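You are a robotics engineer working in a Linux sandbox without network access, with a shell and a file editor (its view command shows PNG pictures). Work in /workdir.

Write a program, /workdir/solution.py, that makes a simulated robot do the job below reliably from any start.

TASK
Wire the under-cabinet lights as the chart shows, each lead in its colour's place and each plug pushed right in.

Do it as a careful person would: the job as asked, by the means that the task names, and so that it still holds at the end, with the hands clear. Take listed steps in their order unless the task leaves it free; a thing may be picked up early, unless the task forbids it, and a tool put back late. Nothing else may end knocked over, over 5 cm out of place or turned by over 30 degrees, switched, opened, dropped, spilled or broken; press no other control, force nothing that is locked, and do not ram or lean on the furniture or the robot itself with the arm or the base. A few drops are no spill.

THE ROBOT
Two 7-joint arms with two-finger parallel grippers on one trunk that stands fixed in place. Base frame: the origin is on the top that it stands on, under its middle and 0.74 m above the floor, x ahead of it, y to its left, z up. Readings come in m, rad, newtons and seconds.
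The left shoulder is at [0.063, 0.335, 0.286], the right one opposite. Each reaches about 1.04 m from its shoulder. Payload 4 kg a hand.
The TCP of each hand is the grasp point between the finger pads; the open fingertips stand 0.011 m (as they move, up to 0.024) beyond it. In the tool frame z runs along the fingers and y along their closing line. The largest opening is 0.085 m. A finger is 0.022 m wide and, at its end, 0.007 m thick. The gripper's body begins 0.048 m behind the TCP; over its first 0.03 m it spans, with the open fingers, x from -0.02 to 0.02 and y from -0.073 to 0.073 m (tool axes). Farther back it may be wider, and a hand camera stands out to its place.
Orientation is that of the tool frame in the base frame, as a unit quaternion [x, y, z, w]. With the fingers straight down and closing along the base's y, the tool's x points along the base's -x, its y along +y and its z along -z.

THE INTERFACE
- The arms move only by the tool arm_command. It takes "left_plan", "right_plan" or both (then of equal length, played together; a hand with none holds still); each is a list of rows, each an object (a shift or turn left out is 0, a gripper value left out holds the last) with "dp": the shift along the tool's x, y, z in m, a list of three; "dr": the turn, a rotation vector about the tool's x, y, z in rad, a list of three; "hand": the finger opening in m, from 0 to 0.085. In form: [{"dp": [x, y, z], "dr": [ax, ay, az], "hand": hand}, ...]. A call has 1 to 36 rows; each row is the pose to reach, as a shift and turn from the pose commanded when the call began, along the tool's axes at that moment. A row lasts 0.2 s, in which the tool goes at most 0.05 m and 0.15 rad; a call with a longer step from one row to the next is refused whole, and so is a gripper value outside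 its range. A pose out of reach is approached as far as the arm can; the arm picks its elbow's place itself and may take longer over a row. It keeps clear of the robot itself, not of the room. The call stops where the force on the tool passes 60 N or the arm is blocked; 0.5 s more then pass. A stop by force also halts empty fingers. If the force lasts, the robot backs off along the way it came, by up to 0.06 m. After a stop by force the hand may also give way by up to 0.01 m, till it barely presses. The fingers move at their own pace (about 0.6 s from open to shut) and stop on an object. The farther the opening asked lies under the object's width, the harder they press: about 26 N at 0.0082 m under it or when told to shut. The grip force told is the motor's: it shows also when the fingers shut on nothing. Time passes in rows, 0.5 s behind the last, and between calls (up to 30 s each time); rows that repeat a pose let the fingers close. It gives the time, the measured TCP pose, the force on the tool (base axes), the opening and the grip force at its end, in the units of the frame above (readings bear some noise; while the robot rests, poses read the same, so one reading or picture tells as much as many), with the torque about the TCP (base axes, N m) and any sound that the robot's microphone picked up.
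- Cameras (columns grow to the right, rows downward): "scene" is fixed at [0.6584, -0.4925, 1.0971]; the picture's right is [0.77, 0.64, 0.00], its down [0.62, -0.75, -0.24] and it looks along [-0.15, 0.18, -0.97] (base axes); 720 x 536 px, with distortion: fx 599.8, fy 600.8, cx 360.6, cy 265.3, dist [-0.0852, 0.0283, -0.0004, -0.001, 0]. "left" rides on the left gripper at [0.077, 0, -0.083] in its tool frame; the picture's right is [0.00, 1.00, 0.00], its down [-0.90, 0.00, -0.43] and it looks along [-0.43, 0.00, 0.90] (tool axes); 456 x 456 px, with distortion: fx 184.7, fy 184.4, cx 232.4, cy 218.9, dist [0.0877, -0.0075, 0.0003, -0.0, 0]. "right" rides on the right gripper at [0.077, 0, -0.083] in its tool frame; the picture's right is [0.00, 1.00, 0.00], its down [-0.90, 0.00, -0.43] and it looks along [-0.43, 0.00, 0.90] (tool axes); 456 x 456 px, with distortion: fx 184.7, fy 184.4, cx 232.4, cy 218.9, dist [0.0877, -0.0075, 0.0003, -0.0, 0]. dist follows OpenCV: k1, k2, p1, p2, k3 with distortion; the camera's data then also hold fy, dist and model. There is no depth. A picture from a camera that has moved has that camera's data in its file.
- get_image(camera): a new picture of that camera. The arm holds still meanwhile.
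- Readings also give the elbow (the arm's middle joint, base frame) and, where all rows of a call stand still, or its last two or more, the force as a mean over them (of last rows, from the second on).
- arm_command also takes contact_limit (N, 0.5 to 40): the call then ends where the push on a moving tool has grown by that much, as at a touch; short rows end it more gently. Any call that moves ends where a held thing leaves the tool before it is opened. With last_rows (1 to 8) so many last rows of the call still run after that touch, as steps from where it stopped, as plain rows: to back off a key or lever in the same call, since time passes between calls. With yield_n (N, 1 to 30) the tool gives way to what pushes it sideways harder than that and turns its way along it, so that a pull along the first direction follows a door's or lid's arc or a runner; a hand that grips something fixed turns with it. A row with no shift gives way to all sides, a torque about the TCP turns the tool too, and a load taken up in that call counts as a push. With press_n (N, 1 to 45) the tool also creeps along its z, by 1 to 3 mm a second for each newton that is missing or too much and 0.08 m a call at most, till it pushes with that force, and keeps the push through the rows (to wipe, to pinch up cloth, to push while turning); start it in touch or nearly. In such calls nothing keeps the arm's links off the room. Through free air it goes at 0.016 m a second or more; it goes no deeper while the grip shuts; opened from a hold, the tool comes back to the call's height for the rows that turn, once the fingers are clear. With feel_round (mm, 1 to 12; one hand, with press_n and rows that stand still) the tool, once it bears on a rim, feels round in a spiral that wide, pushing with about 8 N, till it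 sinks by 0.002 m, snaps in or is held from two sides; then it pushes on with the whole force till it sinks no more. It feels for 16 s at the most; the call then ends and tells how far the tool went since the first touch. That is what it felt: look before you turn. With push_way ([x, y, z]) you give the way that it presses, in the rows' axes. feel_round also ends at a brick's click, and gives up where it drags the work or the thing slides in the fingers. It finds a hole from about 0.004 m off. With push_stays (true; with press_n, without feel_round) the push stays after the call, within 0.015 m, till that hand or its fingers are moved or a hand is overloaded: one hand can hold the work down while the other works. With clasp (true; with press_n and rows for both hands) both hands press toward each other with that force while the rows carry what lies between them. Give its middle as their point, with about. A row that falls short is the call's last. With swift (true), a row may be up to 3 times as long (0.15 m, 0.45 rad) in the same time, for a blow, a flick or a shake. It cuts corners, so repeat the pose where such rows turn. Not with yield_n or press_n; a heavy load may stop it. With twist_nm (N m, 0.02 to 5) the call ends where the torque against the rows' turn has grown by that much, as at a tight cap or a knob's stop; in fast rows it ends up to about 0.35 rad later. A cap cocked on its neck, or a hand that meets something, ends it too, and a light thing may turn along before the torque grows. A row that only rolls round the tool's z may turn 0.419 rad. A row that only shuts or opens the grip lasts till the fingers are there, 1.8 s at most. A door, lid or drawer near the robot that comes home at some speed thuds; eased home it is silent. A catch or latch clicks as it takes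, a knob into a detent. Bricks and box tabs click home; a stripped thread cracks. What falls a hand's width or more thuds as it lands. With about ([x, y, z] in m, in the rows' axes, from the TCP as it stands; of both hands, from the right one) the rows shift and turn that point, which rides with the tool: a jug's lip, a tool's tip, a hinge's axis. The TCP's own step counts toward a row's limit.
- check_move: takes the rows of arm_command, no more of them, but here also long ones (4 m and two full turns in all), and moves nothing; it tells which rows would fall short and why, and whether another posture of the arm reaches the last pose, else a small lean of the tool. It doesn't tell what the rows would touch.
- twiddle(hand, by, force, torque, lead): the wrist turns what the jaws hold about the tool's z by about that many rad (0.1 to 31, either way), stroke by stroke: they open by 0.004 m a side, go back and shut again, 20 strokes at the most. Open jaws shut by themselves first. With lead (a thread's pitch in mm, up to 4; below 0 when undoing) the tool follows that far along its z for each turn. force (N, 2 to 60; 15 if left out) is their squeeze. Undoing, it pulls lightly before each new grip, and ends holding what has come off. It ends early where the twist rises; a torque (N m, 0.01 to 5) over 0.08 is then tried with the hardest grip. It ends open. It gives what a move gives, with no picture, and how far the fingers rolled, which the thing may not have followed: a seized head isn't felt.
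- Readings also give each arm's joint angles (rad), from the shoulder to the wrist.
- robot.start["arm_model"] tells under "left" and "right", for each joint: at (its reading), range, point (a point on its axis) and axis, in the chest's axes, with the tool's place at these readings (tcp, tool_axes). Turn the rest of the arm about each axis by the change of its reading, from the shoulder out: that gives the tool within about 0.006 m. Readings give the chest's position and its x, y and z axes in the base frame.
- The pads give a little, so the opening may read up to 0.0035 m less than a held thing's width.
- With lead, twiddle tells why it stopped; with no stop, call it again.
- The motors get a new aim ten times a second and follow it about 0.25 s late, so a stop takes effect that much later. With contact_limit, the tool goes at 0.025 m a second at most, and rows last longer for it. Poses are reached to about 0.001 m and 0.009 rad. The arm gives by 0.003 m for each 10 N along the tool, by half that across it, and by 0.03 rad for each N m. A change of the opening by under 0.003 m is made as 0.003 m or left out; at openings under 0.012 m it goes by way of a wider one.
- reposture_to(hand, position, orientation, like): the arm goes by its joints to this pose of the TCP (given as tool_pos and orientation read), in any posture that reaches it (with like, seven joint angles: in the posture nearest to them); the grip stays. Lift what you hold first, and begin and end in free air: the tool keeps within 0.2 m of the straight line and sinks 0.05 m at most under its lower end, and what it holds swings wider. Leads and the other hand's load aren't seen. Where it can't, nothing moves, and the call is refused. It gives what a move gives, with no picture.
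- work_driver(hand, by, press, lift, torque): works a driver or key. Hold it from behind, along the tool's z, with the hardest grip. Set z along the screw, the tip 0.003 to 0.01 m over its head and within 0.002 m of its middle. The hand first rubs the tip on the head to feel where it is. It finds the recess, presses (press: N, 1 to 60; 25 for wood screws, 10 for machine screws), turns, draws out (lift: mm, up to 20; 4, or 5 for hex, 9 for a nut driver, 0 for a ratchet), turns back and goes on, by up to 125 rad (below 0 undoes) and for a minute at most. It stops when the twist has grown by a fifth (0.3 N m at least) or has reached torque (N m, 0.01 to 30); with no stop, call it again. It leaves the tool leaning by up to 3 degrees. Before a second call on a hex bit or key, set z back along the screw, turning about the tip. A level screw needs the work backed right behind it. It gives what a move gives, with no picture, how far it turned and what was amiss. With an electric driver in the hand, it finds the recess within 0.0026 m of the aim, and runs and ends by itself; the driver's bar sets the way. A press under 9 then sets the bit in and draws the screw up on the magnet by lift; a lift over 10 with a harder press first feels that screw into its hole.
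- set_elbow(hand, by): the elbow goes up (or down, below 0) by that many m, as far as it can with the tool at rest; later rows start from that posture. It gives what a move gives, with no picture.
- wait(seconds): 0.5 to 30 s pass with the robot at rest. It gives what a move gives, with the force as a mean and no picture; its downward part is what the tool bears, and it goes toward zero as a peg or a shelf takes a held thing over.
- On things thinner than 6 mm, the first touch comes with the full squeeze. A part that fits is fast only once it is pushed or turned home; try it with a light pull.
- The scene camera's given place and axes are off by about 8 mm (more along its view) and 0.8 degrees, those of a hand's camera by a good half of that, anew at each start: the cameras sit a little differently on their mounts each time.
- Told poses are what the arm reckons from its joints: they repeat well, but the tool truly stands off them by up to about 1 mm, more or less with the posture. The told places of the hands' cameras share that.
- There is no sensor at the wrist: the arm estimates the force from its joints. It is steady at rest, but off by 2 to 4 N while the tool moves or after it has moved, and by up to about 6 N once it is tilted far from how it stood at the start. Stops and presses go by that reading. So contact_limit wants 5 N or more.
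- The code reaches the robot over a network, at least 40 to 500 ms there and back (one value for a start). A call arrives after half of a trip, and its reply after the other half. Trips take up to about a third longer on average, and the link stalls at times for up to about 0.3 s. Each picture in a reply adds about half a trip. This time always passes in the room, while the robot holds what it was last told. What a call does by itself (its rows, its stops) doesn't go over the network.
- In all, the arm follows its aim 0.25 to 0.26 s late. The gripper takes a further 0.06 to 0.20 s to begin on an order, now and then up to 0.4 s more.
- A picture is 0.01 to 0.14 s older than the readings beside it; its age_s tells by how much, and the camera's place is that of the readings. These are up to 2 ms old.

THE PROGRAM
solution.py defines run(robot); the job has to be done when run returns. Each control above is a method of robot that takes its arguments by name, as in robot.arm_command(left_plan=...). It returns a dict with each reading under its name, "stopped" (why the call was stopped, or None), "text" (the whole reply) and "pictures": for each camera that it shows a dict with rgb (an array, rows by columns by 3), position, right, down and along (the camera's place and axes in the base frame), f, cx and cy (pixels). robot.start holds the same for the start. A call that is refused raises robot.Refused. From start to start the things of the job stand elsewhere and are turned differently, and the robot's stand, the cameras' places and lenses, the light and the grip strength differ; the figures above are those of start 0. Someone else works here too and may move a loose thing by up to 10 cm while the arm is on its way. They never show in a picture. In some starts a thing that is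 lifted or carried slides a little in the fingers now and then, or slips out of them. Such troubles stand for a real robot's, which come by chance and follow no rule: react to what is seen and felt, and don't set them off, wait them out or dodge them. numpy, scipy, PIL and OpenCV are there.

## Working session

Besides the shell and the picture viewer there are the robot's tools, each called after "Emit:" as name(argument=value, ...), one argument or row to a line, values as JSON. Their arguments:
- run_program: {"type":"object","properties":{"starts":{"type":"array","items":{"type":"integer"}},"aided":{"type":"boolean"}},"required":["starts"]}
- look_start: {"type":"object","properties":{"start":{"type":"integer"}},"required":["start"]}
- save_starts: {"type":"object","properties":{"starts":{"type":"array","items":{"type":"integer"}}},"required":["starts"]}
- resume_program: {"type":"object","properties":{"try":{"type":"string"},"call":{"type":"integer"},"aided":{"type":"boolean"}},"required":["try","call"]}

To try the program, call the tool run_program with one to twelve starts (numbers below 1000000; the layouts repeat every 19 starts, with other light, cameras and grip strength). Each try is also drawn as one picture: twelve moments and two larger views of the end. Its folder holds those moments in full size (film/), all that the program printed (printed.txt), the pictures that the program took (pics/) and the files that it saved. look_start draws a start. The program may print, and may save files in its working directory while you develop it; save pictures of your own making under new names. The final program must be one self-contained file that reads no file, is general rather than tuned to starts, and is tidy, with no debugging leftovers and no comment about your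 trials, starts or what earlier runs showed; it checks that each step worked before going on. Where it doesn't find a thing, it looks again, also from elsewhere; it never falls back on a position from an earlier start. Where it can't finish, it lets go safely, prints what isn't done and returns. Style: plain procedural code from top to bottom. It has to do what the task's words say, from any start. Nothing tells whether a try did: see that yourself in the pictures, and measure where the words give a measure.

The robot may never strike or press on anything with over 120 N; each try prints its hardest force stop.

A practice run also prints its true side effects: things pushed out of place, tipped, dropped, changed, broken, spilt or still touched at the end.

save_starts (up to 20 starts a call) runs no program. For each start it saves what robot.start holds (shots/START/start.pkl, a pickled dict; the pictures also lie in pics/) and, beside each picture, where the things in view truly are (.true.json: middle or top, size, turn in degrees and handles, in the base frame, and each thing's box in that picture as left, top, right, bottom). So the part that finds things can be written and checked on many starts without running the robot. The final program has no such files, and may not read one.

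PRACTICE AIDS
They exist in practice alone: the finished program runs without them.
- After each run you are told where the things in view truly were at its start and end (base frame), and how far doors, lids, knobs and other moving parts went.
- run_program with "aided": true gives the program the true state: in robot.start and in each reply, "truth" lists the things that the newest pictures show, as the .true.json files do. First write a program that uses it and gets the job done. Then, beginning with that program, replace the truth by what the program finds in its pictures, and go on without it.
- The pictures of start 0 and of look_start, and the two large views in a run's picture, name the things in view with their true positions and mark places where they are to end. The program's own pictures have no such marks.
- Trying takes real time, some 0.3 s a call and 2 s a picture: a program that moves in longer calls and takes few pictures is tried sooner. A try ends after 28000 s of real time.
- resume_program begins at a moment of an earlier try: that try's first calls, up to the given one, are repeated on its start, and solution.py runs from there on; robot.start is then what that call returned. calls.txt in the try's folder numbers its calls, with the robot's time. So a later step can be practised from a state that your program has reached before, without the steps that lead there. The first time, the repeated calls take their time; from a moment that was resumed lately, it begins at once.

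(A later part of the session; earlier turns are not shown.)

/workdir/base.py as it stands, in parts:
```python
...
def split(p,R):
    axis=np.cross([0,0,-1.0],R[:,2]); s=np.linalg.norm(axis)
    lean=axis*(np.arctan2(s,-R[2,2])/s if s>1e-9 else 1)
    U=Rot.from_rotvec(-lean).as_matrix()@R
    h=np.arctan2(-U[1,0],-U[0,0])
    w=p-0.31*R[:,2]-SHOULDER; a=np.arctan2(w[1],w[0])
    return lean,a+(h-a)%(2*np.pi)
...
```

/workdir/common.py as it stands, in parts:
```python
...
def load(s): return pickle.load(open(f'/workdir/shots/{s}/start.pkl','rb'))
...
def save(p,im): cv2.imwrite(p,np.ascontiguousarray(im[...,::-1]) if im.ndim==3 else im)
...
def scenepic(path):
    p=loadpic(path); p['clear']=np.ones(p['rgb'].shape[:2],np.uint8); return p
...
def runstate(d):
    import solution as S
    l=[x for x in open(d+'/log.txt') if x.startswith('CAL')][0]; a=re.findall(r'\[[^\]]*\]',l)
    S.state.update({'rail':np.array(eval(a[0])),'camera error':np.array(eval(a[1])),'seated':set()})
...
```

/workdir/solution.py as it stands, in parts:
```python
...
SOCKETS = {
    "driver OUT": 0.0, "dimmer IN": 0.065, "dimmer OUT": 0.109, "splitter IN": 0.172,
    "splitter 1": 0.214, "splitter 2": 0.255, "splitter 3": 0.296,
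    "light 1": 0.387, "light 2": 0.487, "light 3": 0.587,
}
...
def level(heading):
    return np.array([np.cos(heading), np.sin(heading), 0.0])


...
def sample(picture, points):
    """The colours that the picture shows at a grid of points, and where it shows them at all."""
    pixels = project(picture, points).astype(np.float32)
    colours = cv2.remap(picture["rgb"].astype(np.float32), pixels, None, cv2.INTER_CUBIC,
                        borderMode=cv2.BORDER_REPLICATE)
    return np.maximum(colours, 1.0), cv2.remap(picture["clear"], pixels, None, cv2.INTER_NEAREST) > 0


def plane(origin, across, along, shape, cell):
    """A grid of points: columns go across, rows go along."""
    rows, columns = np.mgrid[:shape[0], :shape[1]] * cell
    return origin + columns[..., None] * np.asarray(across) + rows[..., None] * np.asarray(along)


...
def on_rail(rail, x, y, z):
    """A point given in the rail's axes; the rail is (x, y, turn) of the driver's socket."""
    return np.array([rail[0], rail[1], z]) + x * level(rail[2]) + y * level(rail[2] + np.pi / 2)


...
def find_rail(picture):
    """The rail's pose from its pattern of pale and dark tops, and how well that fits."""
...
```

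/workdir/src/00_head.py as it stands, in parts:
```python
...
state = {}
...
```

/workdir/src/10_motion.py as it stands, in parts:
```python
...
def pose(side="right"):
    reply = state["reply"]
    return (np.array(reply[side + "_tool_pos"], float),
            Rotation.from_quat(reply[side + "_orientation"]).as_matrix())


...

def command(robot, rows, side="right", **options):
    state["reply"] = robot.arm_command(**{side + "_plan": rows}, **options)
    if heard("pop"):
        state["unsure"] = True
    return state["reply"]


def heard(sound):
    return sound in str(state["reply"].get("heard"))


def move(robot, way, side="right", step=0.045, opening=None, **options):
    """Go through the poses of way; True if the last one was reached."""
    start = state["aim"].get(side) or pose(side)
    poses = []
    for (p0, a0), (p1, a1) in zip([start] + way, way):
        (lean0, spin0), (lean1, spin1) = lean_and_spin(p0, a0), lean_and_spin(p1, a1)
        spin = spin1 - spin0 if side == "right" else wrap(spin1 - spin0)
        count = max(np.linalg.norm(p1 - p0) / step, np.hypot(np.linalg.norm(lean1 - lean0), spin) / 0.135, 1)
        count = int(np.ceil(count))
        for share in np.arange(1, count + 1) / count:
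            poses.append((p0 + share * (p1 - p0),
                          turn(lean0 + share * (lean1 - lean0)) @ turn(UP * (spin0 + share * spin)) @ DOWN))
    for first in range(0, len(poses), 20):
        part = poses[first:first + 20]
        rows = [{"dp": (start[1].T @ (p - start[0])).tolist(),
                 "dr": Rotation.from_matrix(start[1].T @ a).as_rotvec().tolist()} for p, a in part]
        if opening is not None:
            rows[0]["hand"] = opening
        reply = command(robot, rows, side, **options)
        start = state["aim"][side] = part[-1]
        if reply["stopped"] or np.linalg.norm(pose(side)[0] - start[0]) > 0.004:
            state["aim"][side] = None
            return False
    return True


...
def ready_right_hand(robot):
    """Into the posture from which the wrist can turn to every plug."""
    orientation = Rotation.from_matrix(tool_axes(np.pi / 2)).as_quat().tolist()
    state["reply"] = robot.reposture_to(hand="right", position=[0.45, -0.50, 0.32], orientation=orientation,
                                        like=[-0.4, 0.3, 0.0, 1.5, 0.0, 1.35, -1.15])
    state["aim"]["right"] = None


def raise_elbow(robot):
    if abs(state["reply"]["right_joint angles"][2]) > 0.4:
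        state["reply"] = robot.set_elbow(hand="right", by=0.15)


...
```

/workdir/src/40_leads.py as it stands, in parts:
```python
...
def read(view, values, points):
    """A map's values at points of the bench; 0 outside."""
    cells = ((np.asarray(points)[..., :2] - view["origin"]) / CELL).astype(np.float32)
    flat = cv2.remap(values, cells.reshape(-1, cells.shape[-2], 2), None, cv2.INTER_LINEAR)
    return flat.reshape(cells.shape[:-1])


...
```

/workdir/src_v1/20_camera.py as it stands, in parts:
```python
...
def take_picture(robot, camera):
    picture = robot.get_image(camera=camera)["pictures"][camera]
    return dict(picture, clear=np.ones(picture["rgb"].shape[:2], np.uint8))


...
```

View /workdir/v/a.png

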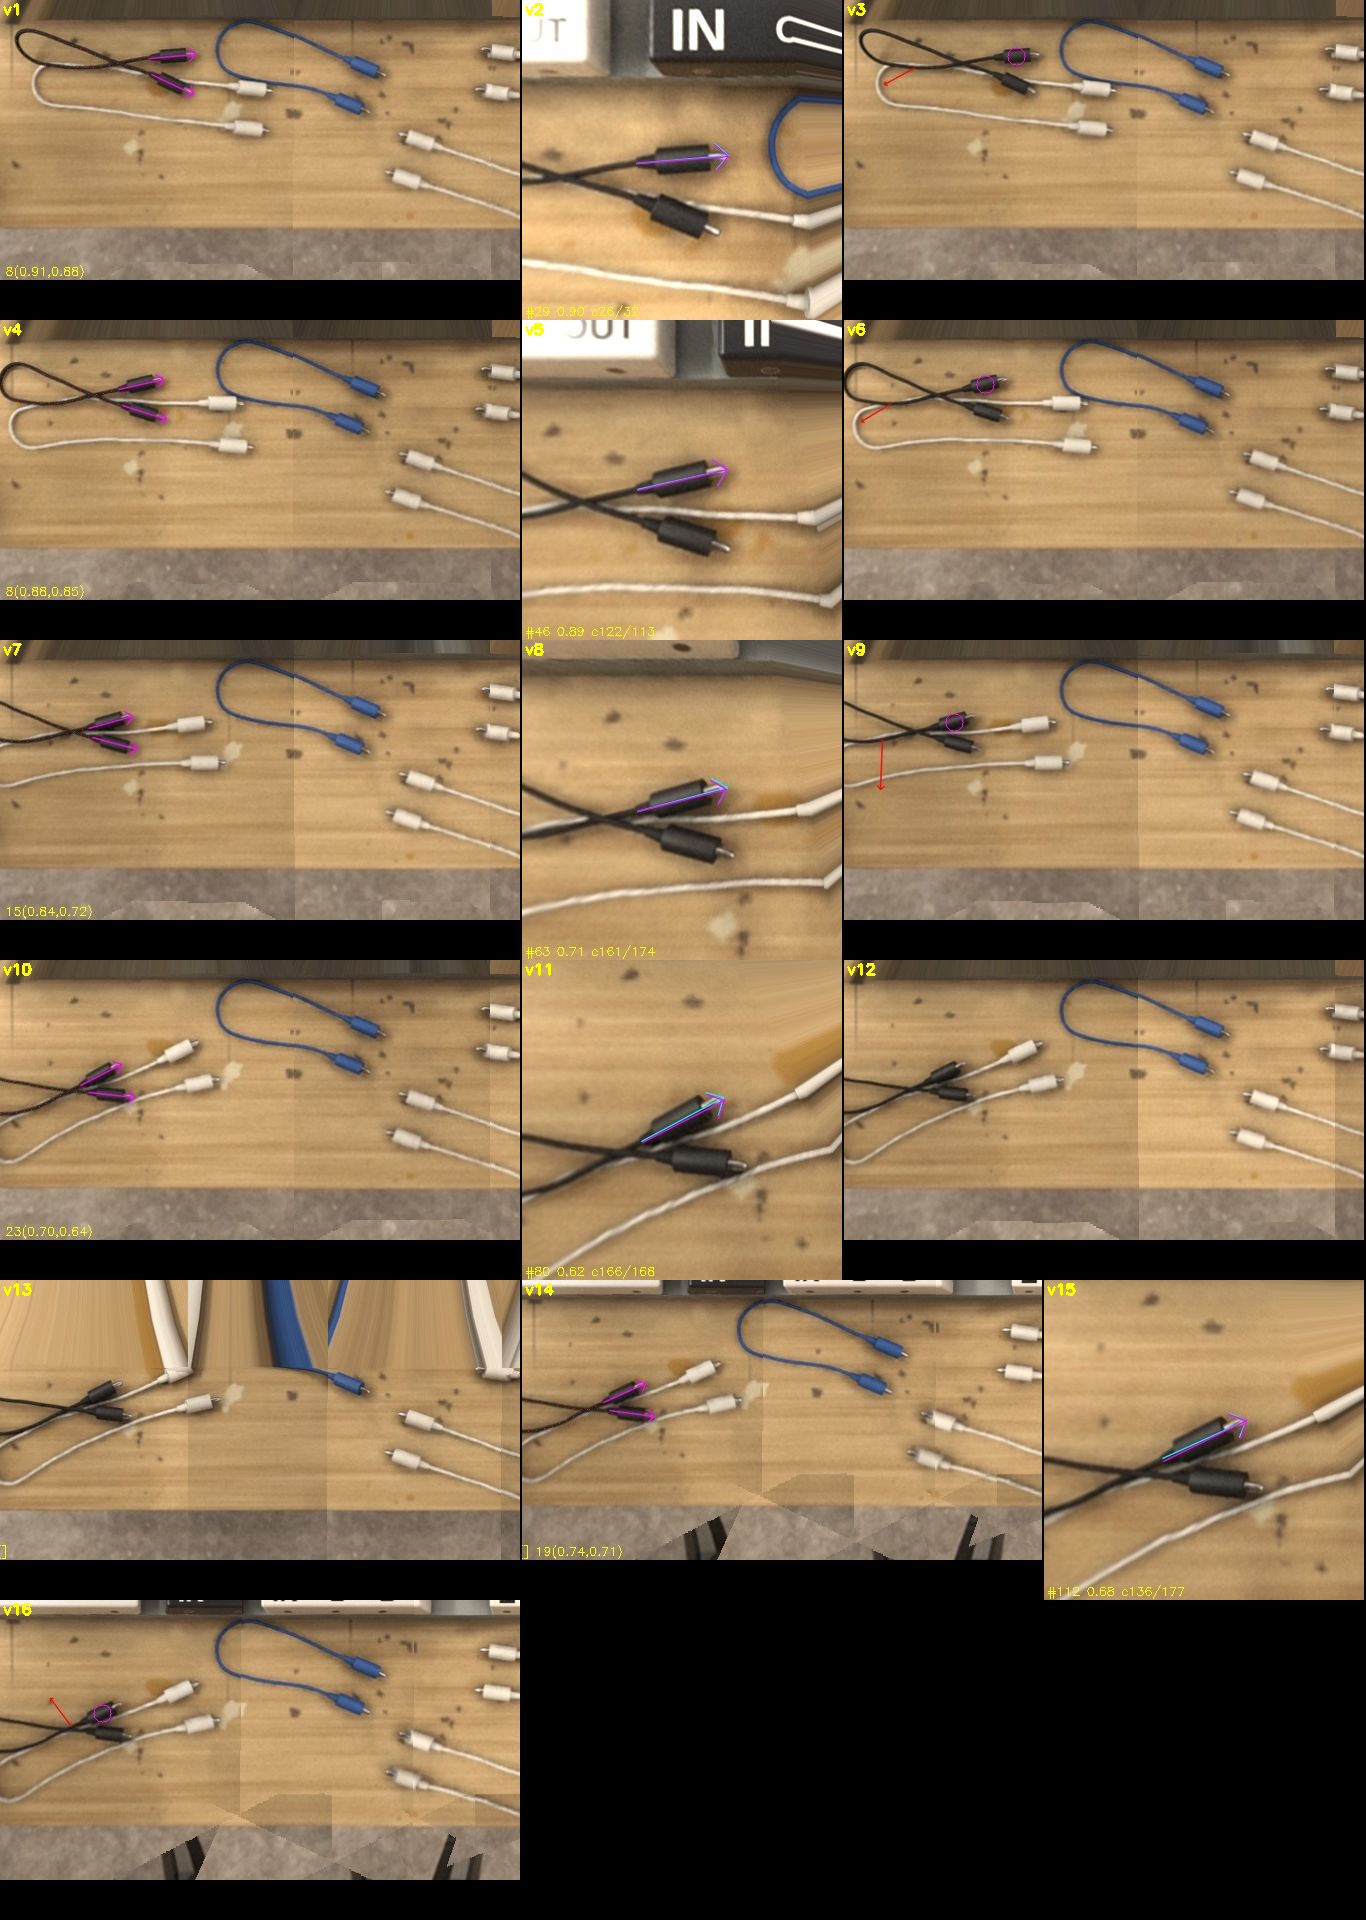

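```bash
cd /workdir && cat > t_w2.py <<'E'
from common import *
import sys
run=sys.argv[1]; rows=[]
for d in sorted(glob.glob(f'runs/{run}_*')):
    L=[l for l in open(d+'/log.txt') if l.startswith('LEADS')]
    row=[]
    for key in sys.argv[2:]:
        m=[l for l in L if key in l]
        if m:
            im=cv2.imread(glob.glob(f"{d}/v{int(m[0].split()[1]):02d}_survey.jpg")[0])[:,330:900]
        else: im=np.zeros((280,570,3),np.uint8)
        cv2.putText(im,d.split('_')[1]+' '+key,(3,14),0,0.5,(0,255,255),2); row.append(im)
    rows.append(np.hstack(row))
cv2.imwrite('v/a.png',np.vstack(rows))
E
python3 t_w2.py 013 "white 3 []" "white 2 []" "white 2 ['"
```

```text
(no output)
```

View /workdir/v/a.png

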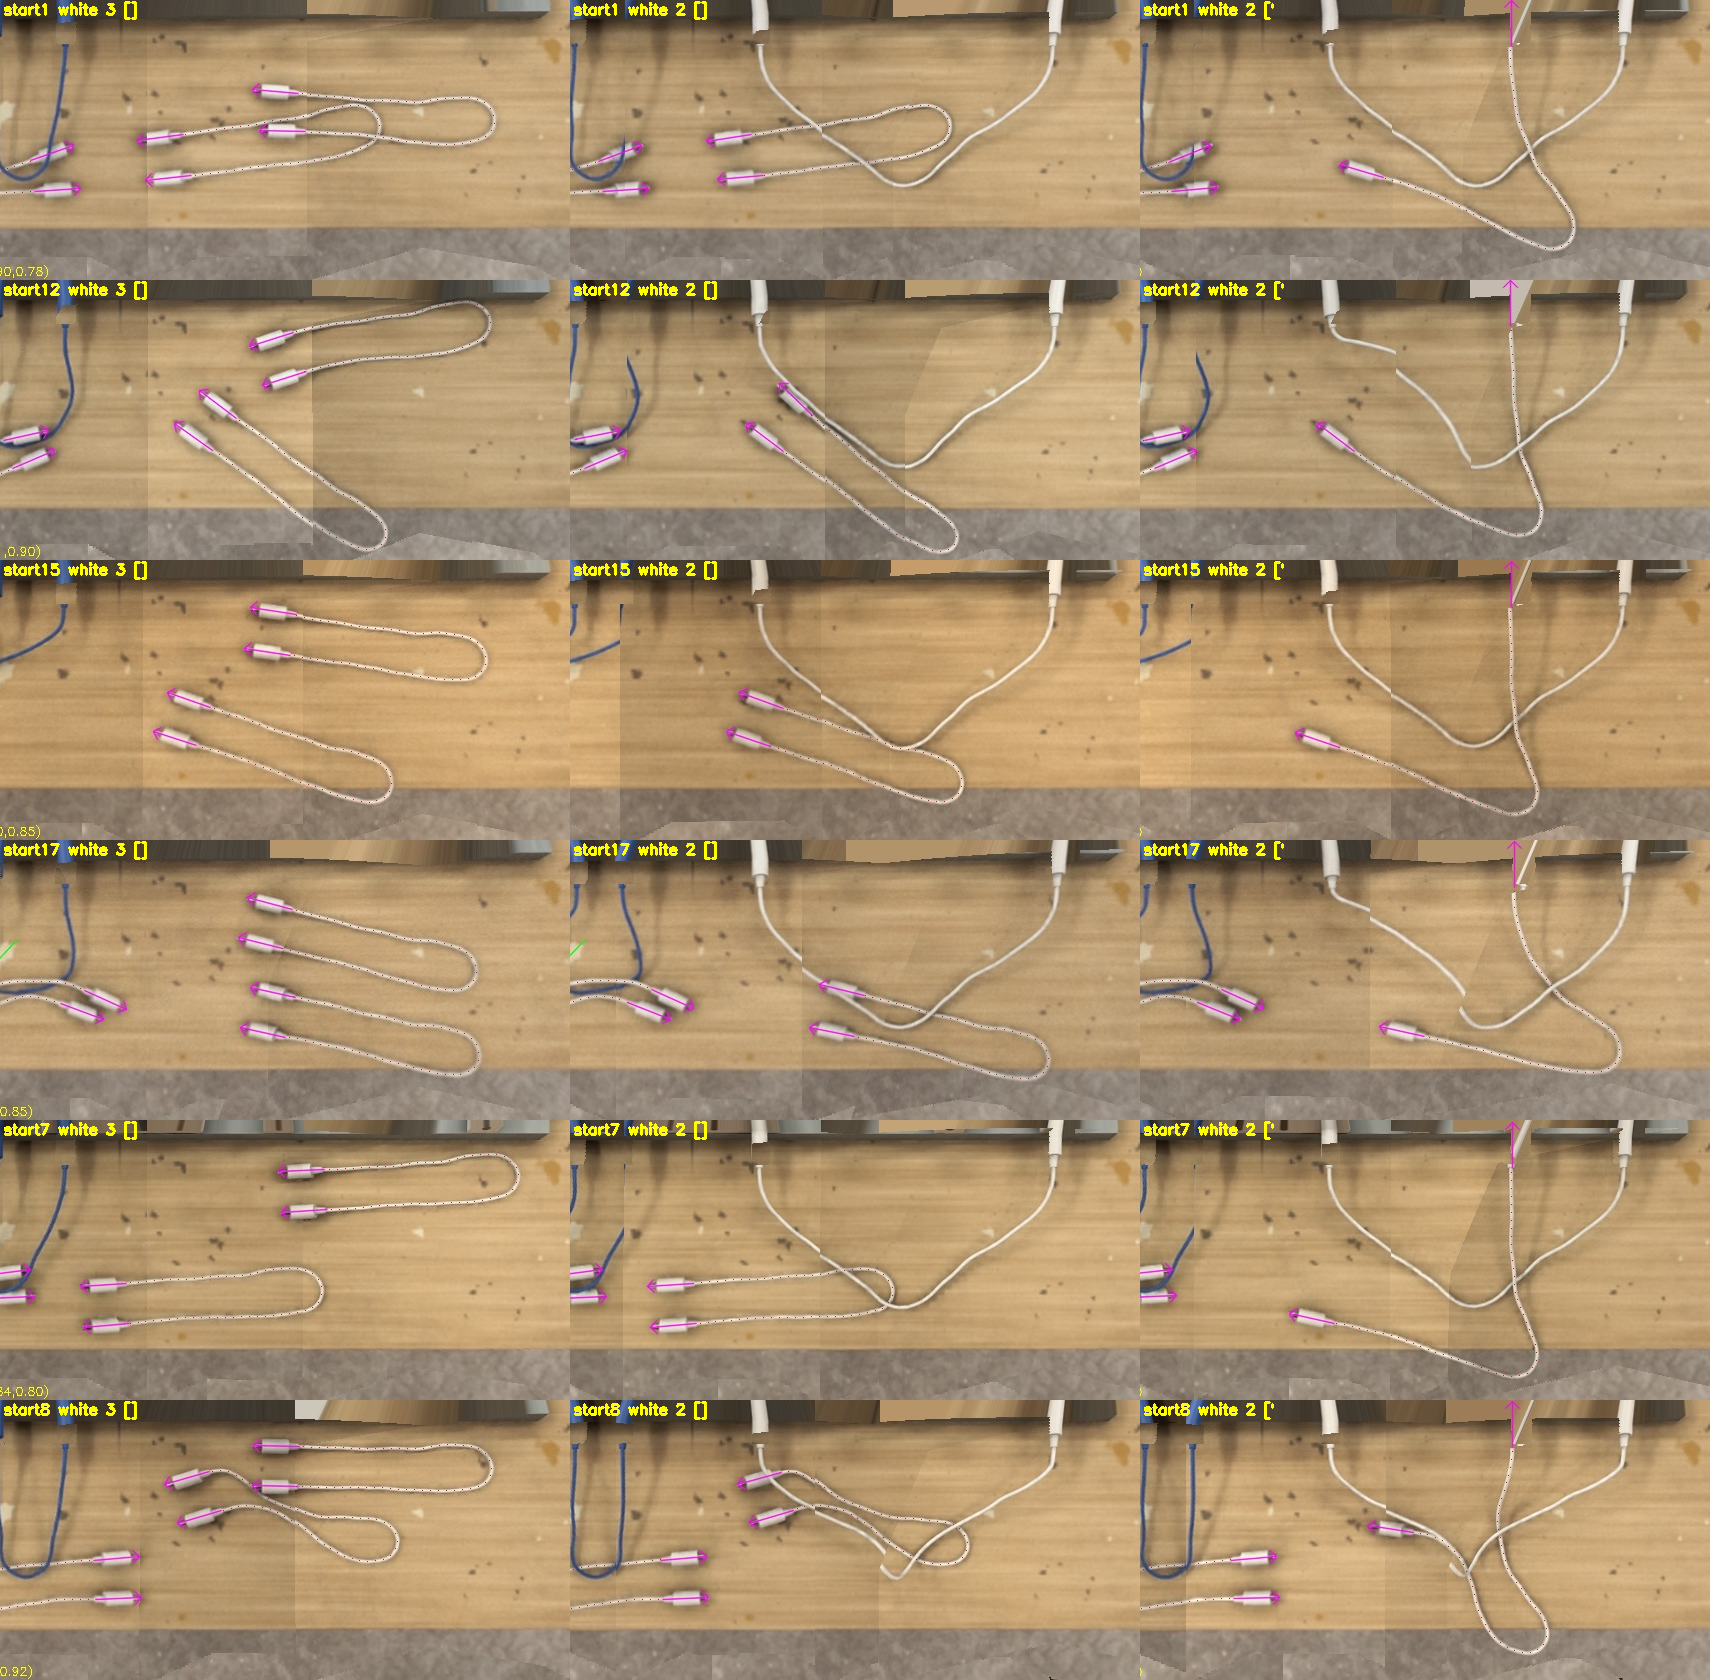

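```bash
cd /workdir && ls shots | tr '\n' ' ' && cat > t_lay.py <<'E'
from common import *
import solution as S
ims=[]
for s in range(19):
    p=scenepic(f'shots/{s}/pics/000_scene.png'); rail,sc=S.find_rail(p)
    G=S.plane(S.on_rail(rail,-0.2,-0.27,0.005),S.level(rail[2]),S.level(rail[2]+np.pi/2),(200,620),0.0015)
    c,_=S.sample(p,G); im=np.ascontiguousarray((c*150/np.median(c[...,1])).clip(0,255).astype(np.uint8)[::-1])
    cv2.putText(im,str(s),(3,14),0,0.5,(255,255,0),2)
    for n,x in S.SOCKETS.items(): cv2.circle(im,(int((x+0.2)/0.0015),20),2,(255,0,0),-1)
    ims.append(im)
ims+= [ims[0]*0]*2
save('v/a.png',np.vstack([np.hstack(ims[k:k+3]) for k in range(0,21,3)]))
E
python3 t_lay.py
```

```text
0 1 10 11 12 13 14 15 16 17 18 2 3 4 5 6 7 8 9 
```

View /workdir/v/a.png

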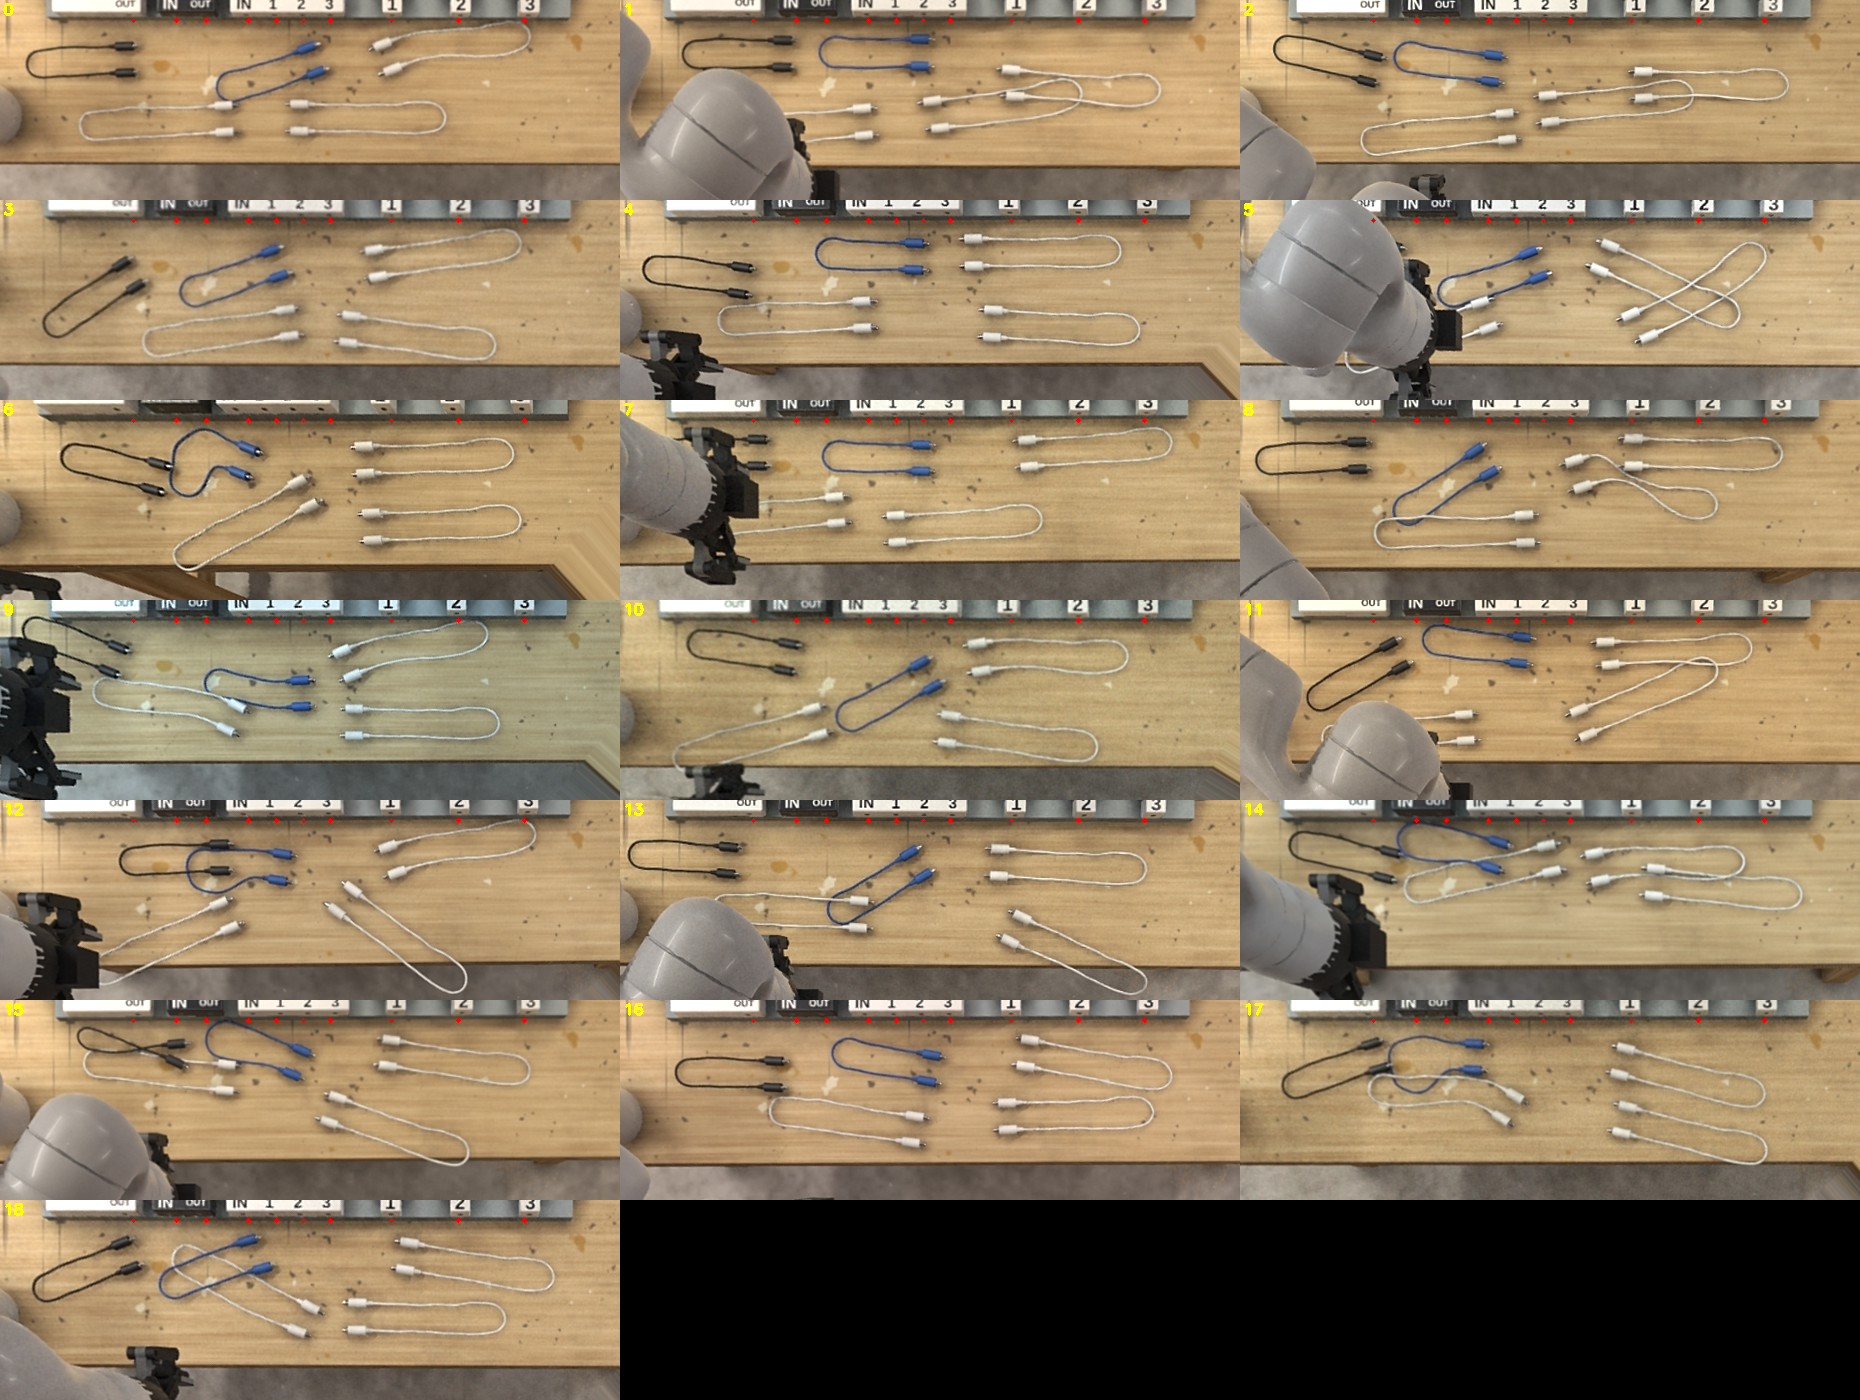

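```bash
cd /workdir && cat runs/013_*/log.txt | grep -oE "heard: [a-z, ]*" | sort | uniq -c | sort -rn | head; cat runs/013_*/log.txt | grep -E "out of reach" | grep -v raise_elbow | awk '{print $3}' | sort | uniq -c; cat runs/013_*/log.txt | grep -E "push_in.*out of reach" | head -8 | cut -c1-200;  cat runs/013_*/log.txt | grep -oE "stopped in row [0-9]+ \(right hand\): [a-z ,]*" | sed 's/row [0-9]*//' | sort | uniq -c | sort -rn; cat runs/013_*/log.txt | awk '/come_down/ && /stopped/' | head -8 | cut -c1-220
```

```text
    493 heard: snap stopped in row 
    474 heard: pop
      4 come_down
    533 stopped in  (right hand): it sank and bears again, or is held from two sides
     83 stopped in  (right hand): the force on the tool changed by as much as was asked
     20 stopped in  (right hand): the held thing left the tool
  #87 t=166 come_down [488.6, -262.9, 27.5] F [-0.2, -1.2, -1.3] o 0.0153 0.1 q3 0.447 stopped in row 10 (right hand): the force on the tool changed by as much as was asked; the
  #105 t=196 come_down [434.5, -294.7, 25.4] F [0.0, -0.5, -0.2] o 0.0153 0.0 q3 0.442 stopped in row 10 (right hand): the force on the tool changed by as much as was asked; the
  #267 t=576 come_down [449.7, -391.6, 25.2] F [-1.0, -0.2, 0.6] o 0.0153 0.6 q3 0.449 stopped in row 10 (right hand): the force on the tool changed by as much as was asked; the
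  #559 t=1214 come_down [284.4, -321.4, 26.6] F [-1.0, 0.1, 1.4] o 0.0156 0.0 q3 0.55 stopped in row 10 (right hand): the force on the tool changed by as much as was asked; the
  #666 t=1441 come_down [344.4, -322.9, 25.1] F [-1.6, 0.3, 0.1] o 0.0153 0.1 q3 0.913 stopped in row 10 (right hand): the force on the tool changed by as much as was asked; the
  #831 t=1770 come_down [542.6, -340.6, 25.3] F [-2.0, 0.2, 2.0] o 0.0153 0.0 q3 0.532 stopped in row 10 (right hand): the force on the tool changed by as much as was asked; the
  #1109 t=2467 come_down [789.8, -363.1, 26.1] F [-2.1, -0.8, 1.1] o 0.0156 0.0 q3 0.283 stopped in row 10 (right hand): the force on the tool changed by as much as was asked; the
  #1163 t=2577 come_down [590.7, -340.9, 25.8] F [-2.9, -1.5, 1.4] o 0.0153 0.1 q3 0.225 stopped in row 10 (right hand): the force on the tool changed by as much as was asked; the
```

```bash
cd /workdir && cat t_push.py | head -30; grep -B6 -A2 -h "PUSH light 3 False" runs/013_*/log.txt | cut -c1-250 | head -40
```

```text
import glob,re,sys,numpy as np
for d in sorted(glob.glob(f'runs/{int(sys.argv[1]):03d}_*')):
    L=open(d+'/log.txt').read().split('\n'); kind=None; okz=[]
    for i,l in enumerate(L):
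        if l.startswith(('PICK','DRAW')): kind=l; k=i
        if l.startswith('PUSH') and kind.startswith('PICK'):
            P=[x for x in L[k:i] if 'push_in' in x]; sock=np.array(eval(l[l.index('['):]))
            pos=[np.array(eval(re.findall(r'\[[^\]]*\]',x)[0]))-sock for x in P]
            went=re.search(r'first touch: (\[[^\]]*\])',P[-1]); t=[int(re.search(r't=(\d+)',x)[1]) for x in P]
            if 'False' in l:
                print(d[-7:],P[-1].split()[0],kind[5:],'| end',pos[-1].round(1),'dz',round(pos[-1][2]-pos[-2][2],1) if len(pos)>1 else '','went',went and (np.array(eval(went[1]))*1000).round(1),'T',t[-1]-t[-2] if len(t)>1 else '',re.search(r'F (\[[^\]]*\]) o (\S+)',P[-1]).groups(), P[-1][-40:] if not went else '')
            else: okz.append((pos[-1][1],(pos[-1]-pos[-2])[0],(pos[-1]-pos[-2])[2]))
    print(d,'ok',len(okz),'y,dx,dz pct',np.percentile(okz,[0,50,100],axis=0).round(1).T.tolist())
  #401 t=918 draw_out [855.9, -258.9, 54.1] F [1.2, -1.0, 0.6] o 0.0136 39.0 q3 0.262
  #402 t=920 draw_out [855.3, -281.0, 53.5] F [-0.9, -0.9, -0.7] o 0.0136 39.0 q3 0.253 heard: pop
DRAW light 3 True
  #403 t=923 push_in [855.1, -280.1, 53.2] F [-1.3, -1.6, -0.6] o 0.0136 39.3 q3 0.251
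  #404 t=924 push_in [855.3, -268.5, 53.9] F [-1.9, -1.5, -0.6] o 0.0136 38.6 q3 0.257
  #405 t=931 push_in [856.9, -259.2, 58.5] F [-1.1, -1.3, -0.5] o 0.0133 39.0 q3 0.384 the right tool went since the first touch: [0.0011, 0.0069, 0.0042] stopped in row 8 (right hand): it sank and bears again, or is held from two sides; the com
PUSH light 3 False [864.3, -235.8, 31.0]
  #406 t=933 put_down [856.7, -285.5, 58.4] F [-1.1, 1.2, -1.5] o 0.0133 38.4 q3 0.374
  #407 t=937 put_down [817.4, -299.9, 38.4] F [-1.4, -0.3, -1.2] o 0.0133 38.8 q3 0.239
--
  #1281 t=2887 draw_out [856.0, -257.8, 55.1] F [-1.1, -2.2, 0.0] o 0.0133 39.4 q3 0.168
  #1282 t=2889 draw_out [855.1, -280.0, 54.3] F [-3.1, -2.6, 0.6] o 0.0129 38.6 q3 0.157 heard: pop
DRAW light 3 True
  #1283 t=2893 push_in [855.3, -280.1, 55.0] F [-2.9, -2.0, -0.1] o 0.0129 38.6 q3 0.159
  #1284 t=2894 push_in [855.4, -268.4, 54.7] F [-2.5, -2.9, -1.3] o 0.0129 38.7 q3 0.166
  #1285 t=2898 push_in [856.5, -246.0, 60.9] F [-2.3, -3.3, -0.4] o 0.0 28.0 q3 0.25 the right tool went since the first touch: [0.0009, 0.0159, 0.0051] stopped in row 8 (right hand): the held thing left the tool; the commanded pose is now the
PUSH light 3 False [864.3, -235.8, 31.0]
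  #1286 t=2900 let_go [856.5, -246.0, 61.0] F [-1.9, -3.1, 0.3] o 0.0241 0.1 q3 0.251
  #1287 t=2901 let_go [844.8, -245.4, 109.6] F [-2.8, -2.5, -0.3] o 0.0241 0.1 q3 0.257
--
  #884 t=2259 pick_up [867.2, -253.8, 28.8] F [0.2, -1.4, 2.4] o 0.0141 22.8 q3 0.038
  #885 t=2263 pick_up [867.0, -254.0, 78.9] F [0.8, -1.2, 1.8] o 0.0141 23.1 q3 0.08
PICK light 3 [180.0, 30.0, -5.0]
  #886 t=2267 push_in [856.3, -239.9, 50.6] F [1.1, -1.5, 2.6] o 0.0141 22.9 q3 -0.143
  #887 t=2268 push_in [857.0, -227.3, 50.8] F [0.5, -0.4, 2.3] o 0.0141 22.8 q3 -0.143
  #888 t=2286 push_in [856.3, -211.6, 47.8] F [-0.1, -10.3, 8.1] o 0.0144 22.7 q3 -0.157 the right tool went since the first touch: [-0.0009, 0.0069, -0.0036]
PUSH light 3 False [865.9, -184.2, 31.0]
  #889 t=2289 put_down [852.9, -239.3, 40.3] F [0.8, 0.1, 3.3] o 0.0141 22.6 q3 -0.171
  #890 t=2293 put_down [826.9, -259.5, 36.3] F [1.2, -1.0, 1.5] o 0.0141 23.2 q3 -0.195
--
  #1381 t=3478 draw_out [856.4, -205.7, 53.9] F [0.0, -0.3, 2.3] o 0.0135 23.2 q3 0.363
  #1382 t=3480 draw_out [856.1, -227.8, 54.2] F [0.9, 0.9, 1.6] o 0.0135 23.0 q3 0.346 heard: pop
DRAW light 3 True
  #1383 t=3484 push_in [856.2, -227.3, 54.0] F [1.3, 0.0, 2.0] o 0.0135 22.4 q3 0.337
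  #1384 t=3485 push_in [856.2, -215.8, 53.7] F [0.1, 1.1, 1.4] o 0.0135 22.7 q3 0.367
  #1385 t=3499 push_in [854.0, -199.1, 58.4] F [0.8, 0.0, 1.6] o 0.0 17.7 q3 0.36 the right tool went since the first touch: [-0.002, 0.0117, 0.0048] stopped in row 8 (right hand): the held thing left the tool; the commanded pose is now the
PUSH light 3 False [865.9, -184.2, 31.0]
  #1386 t=3500 let_go [854.4, -199.8, 58.3] F [0.7, -0.4, 1.6] o 0.024 0.1 q3 0.36
  #1387 t=3502 let_go [844.6, -203.0, 110.8] F [0.5, 0.0, 1.5] o 0.024 0.0 q3 0.356
--
```

```bash
cd /workdir && cp -r src src_v2 && python3 - <<'E'
import re
p='src/10_motion.py'; s=open(p).read()
s=s.replace('''def command(robot, rows, side="right", **options):
    state["reply"] = robot.arm_command(**{side + "_plan": rows}, **options)
    if heard("pop"):
        state["unsure"] = True
    return state["reply"]


def heard(sound):
    return sound in str(state["reply"].get("heard"))
''','''def listen(reply):
    """Keep the reply, and count the plugs that were heard to pop out."""
    state["reply"] = reply
    state["pops"] += heard("pop")
    return reply


def heard(sound):
    return str(state["reply"].get("heard")).count(sound)


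def command(robot, rows, side="right", **options):
    return listen(robot.arm_command(**{side + "_plan": rows}, **options))
''')
s=s.replace('''    state["reply"] = robot.reposture_to(hand="right", position=[0.45, -0.50, 0.32], orientation=orientation,
                                        like=[-0.4, 0.3, 0.0, 1.5, 0.0, 1.35, -1.15])''','''    listen(robot.reposture_to(hand="right", position=[0.45, -0.50, 0.32], orientation=orientation,
                              like=[-0.4, 0.3, 0.0, 1.5, 0.0, 1.35, -1.15]))''')
s=s.replace('''        state["reply"] = robot.set_elbow(hand="right", by=0.15)''','''        listen(robot.set_elbow(hand="right", by=0.15))''')
s=s.replace('''np.linalg.norm(pose(side)[0] - start[0]) > 0.004''','''np.linalg.norm(pose(side)[0] - start[0]) > 0.006''')
open(p,'w').write(s)
p='src/20_camera.py'; s=open(p).read()
s=s.replace('''    picture = robot.get_image(camera=camera)["pictures"][camera]
''','''    reply = robot.get_image(camera=camera)
    state["pops"] += str(reply.get("heard")).count("pop")
    picture = reply["pictures"][camera]
''')
open(p,'w').write(s)
E
grep -h "get_image" runs/013_start7/calls.txt | head -2; python3 - <<'E'
import pickle
d=pickle.load(open('/workdir/shots/0/start.pkl','rb')); print(d.keys())
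E
grep -h -m3 "pop" runs/013_start8/log.txt | cut -c1-250; cat exp*.py | grep -n "get_image" | head
```

```text
4 15.0 s get_image
6 19.4 s get_image
dict_keys(['stopped', 'text', 't', 'left_tool_pos', 'left_orientation', 'left_wrist_force', 'left_moment', 'left_opening', 'left_grip_force', 'left_joint angles', 'left_elbow', 'right_tool_pos', 'right_orientation', 'right_wrist_force', 'right_moment', 'right_opening', 'right_grip_force', 'right_joint angles', 'right_elbow', 'chest position', 'chest axes', 'pictures', 'arm_model'])
  #340 t=864 put_down [553.7, -250.6, 28.1] F [-0.7, -0.1, 0.2] o 0.0139 29.1 q3 0.703 heard: pop
  #672 t=1740 draw_out [278.1, -223.9, 51.2] F [-1.5, 1.9, -1.2] o 0.0136 28.9 q3 0.99 heard: pop
  #683 t=1777 draw_out [341.9, -230.0, 50.7] F [-0.6, 1.0, -0.8] o 0.0139 29.2 q3 0.805 heard: pop
```

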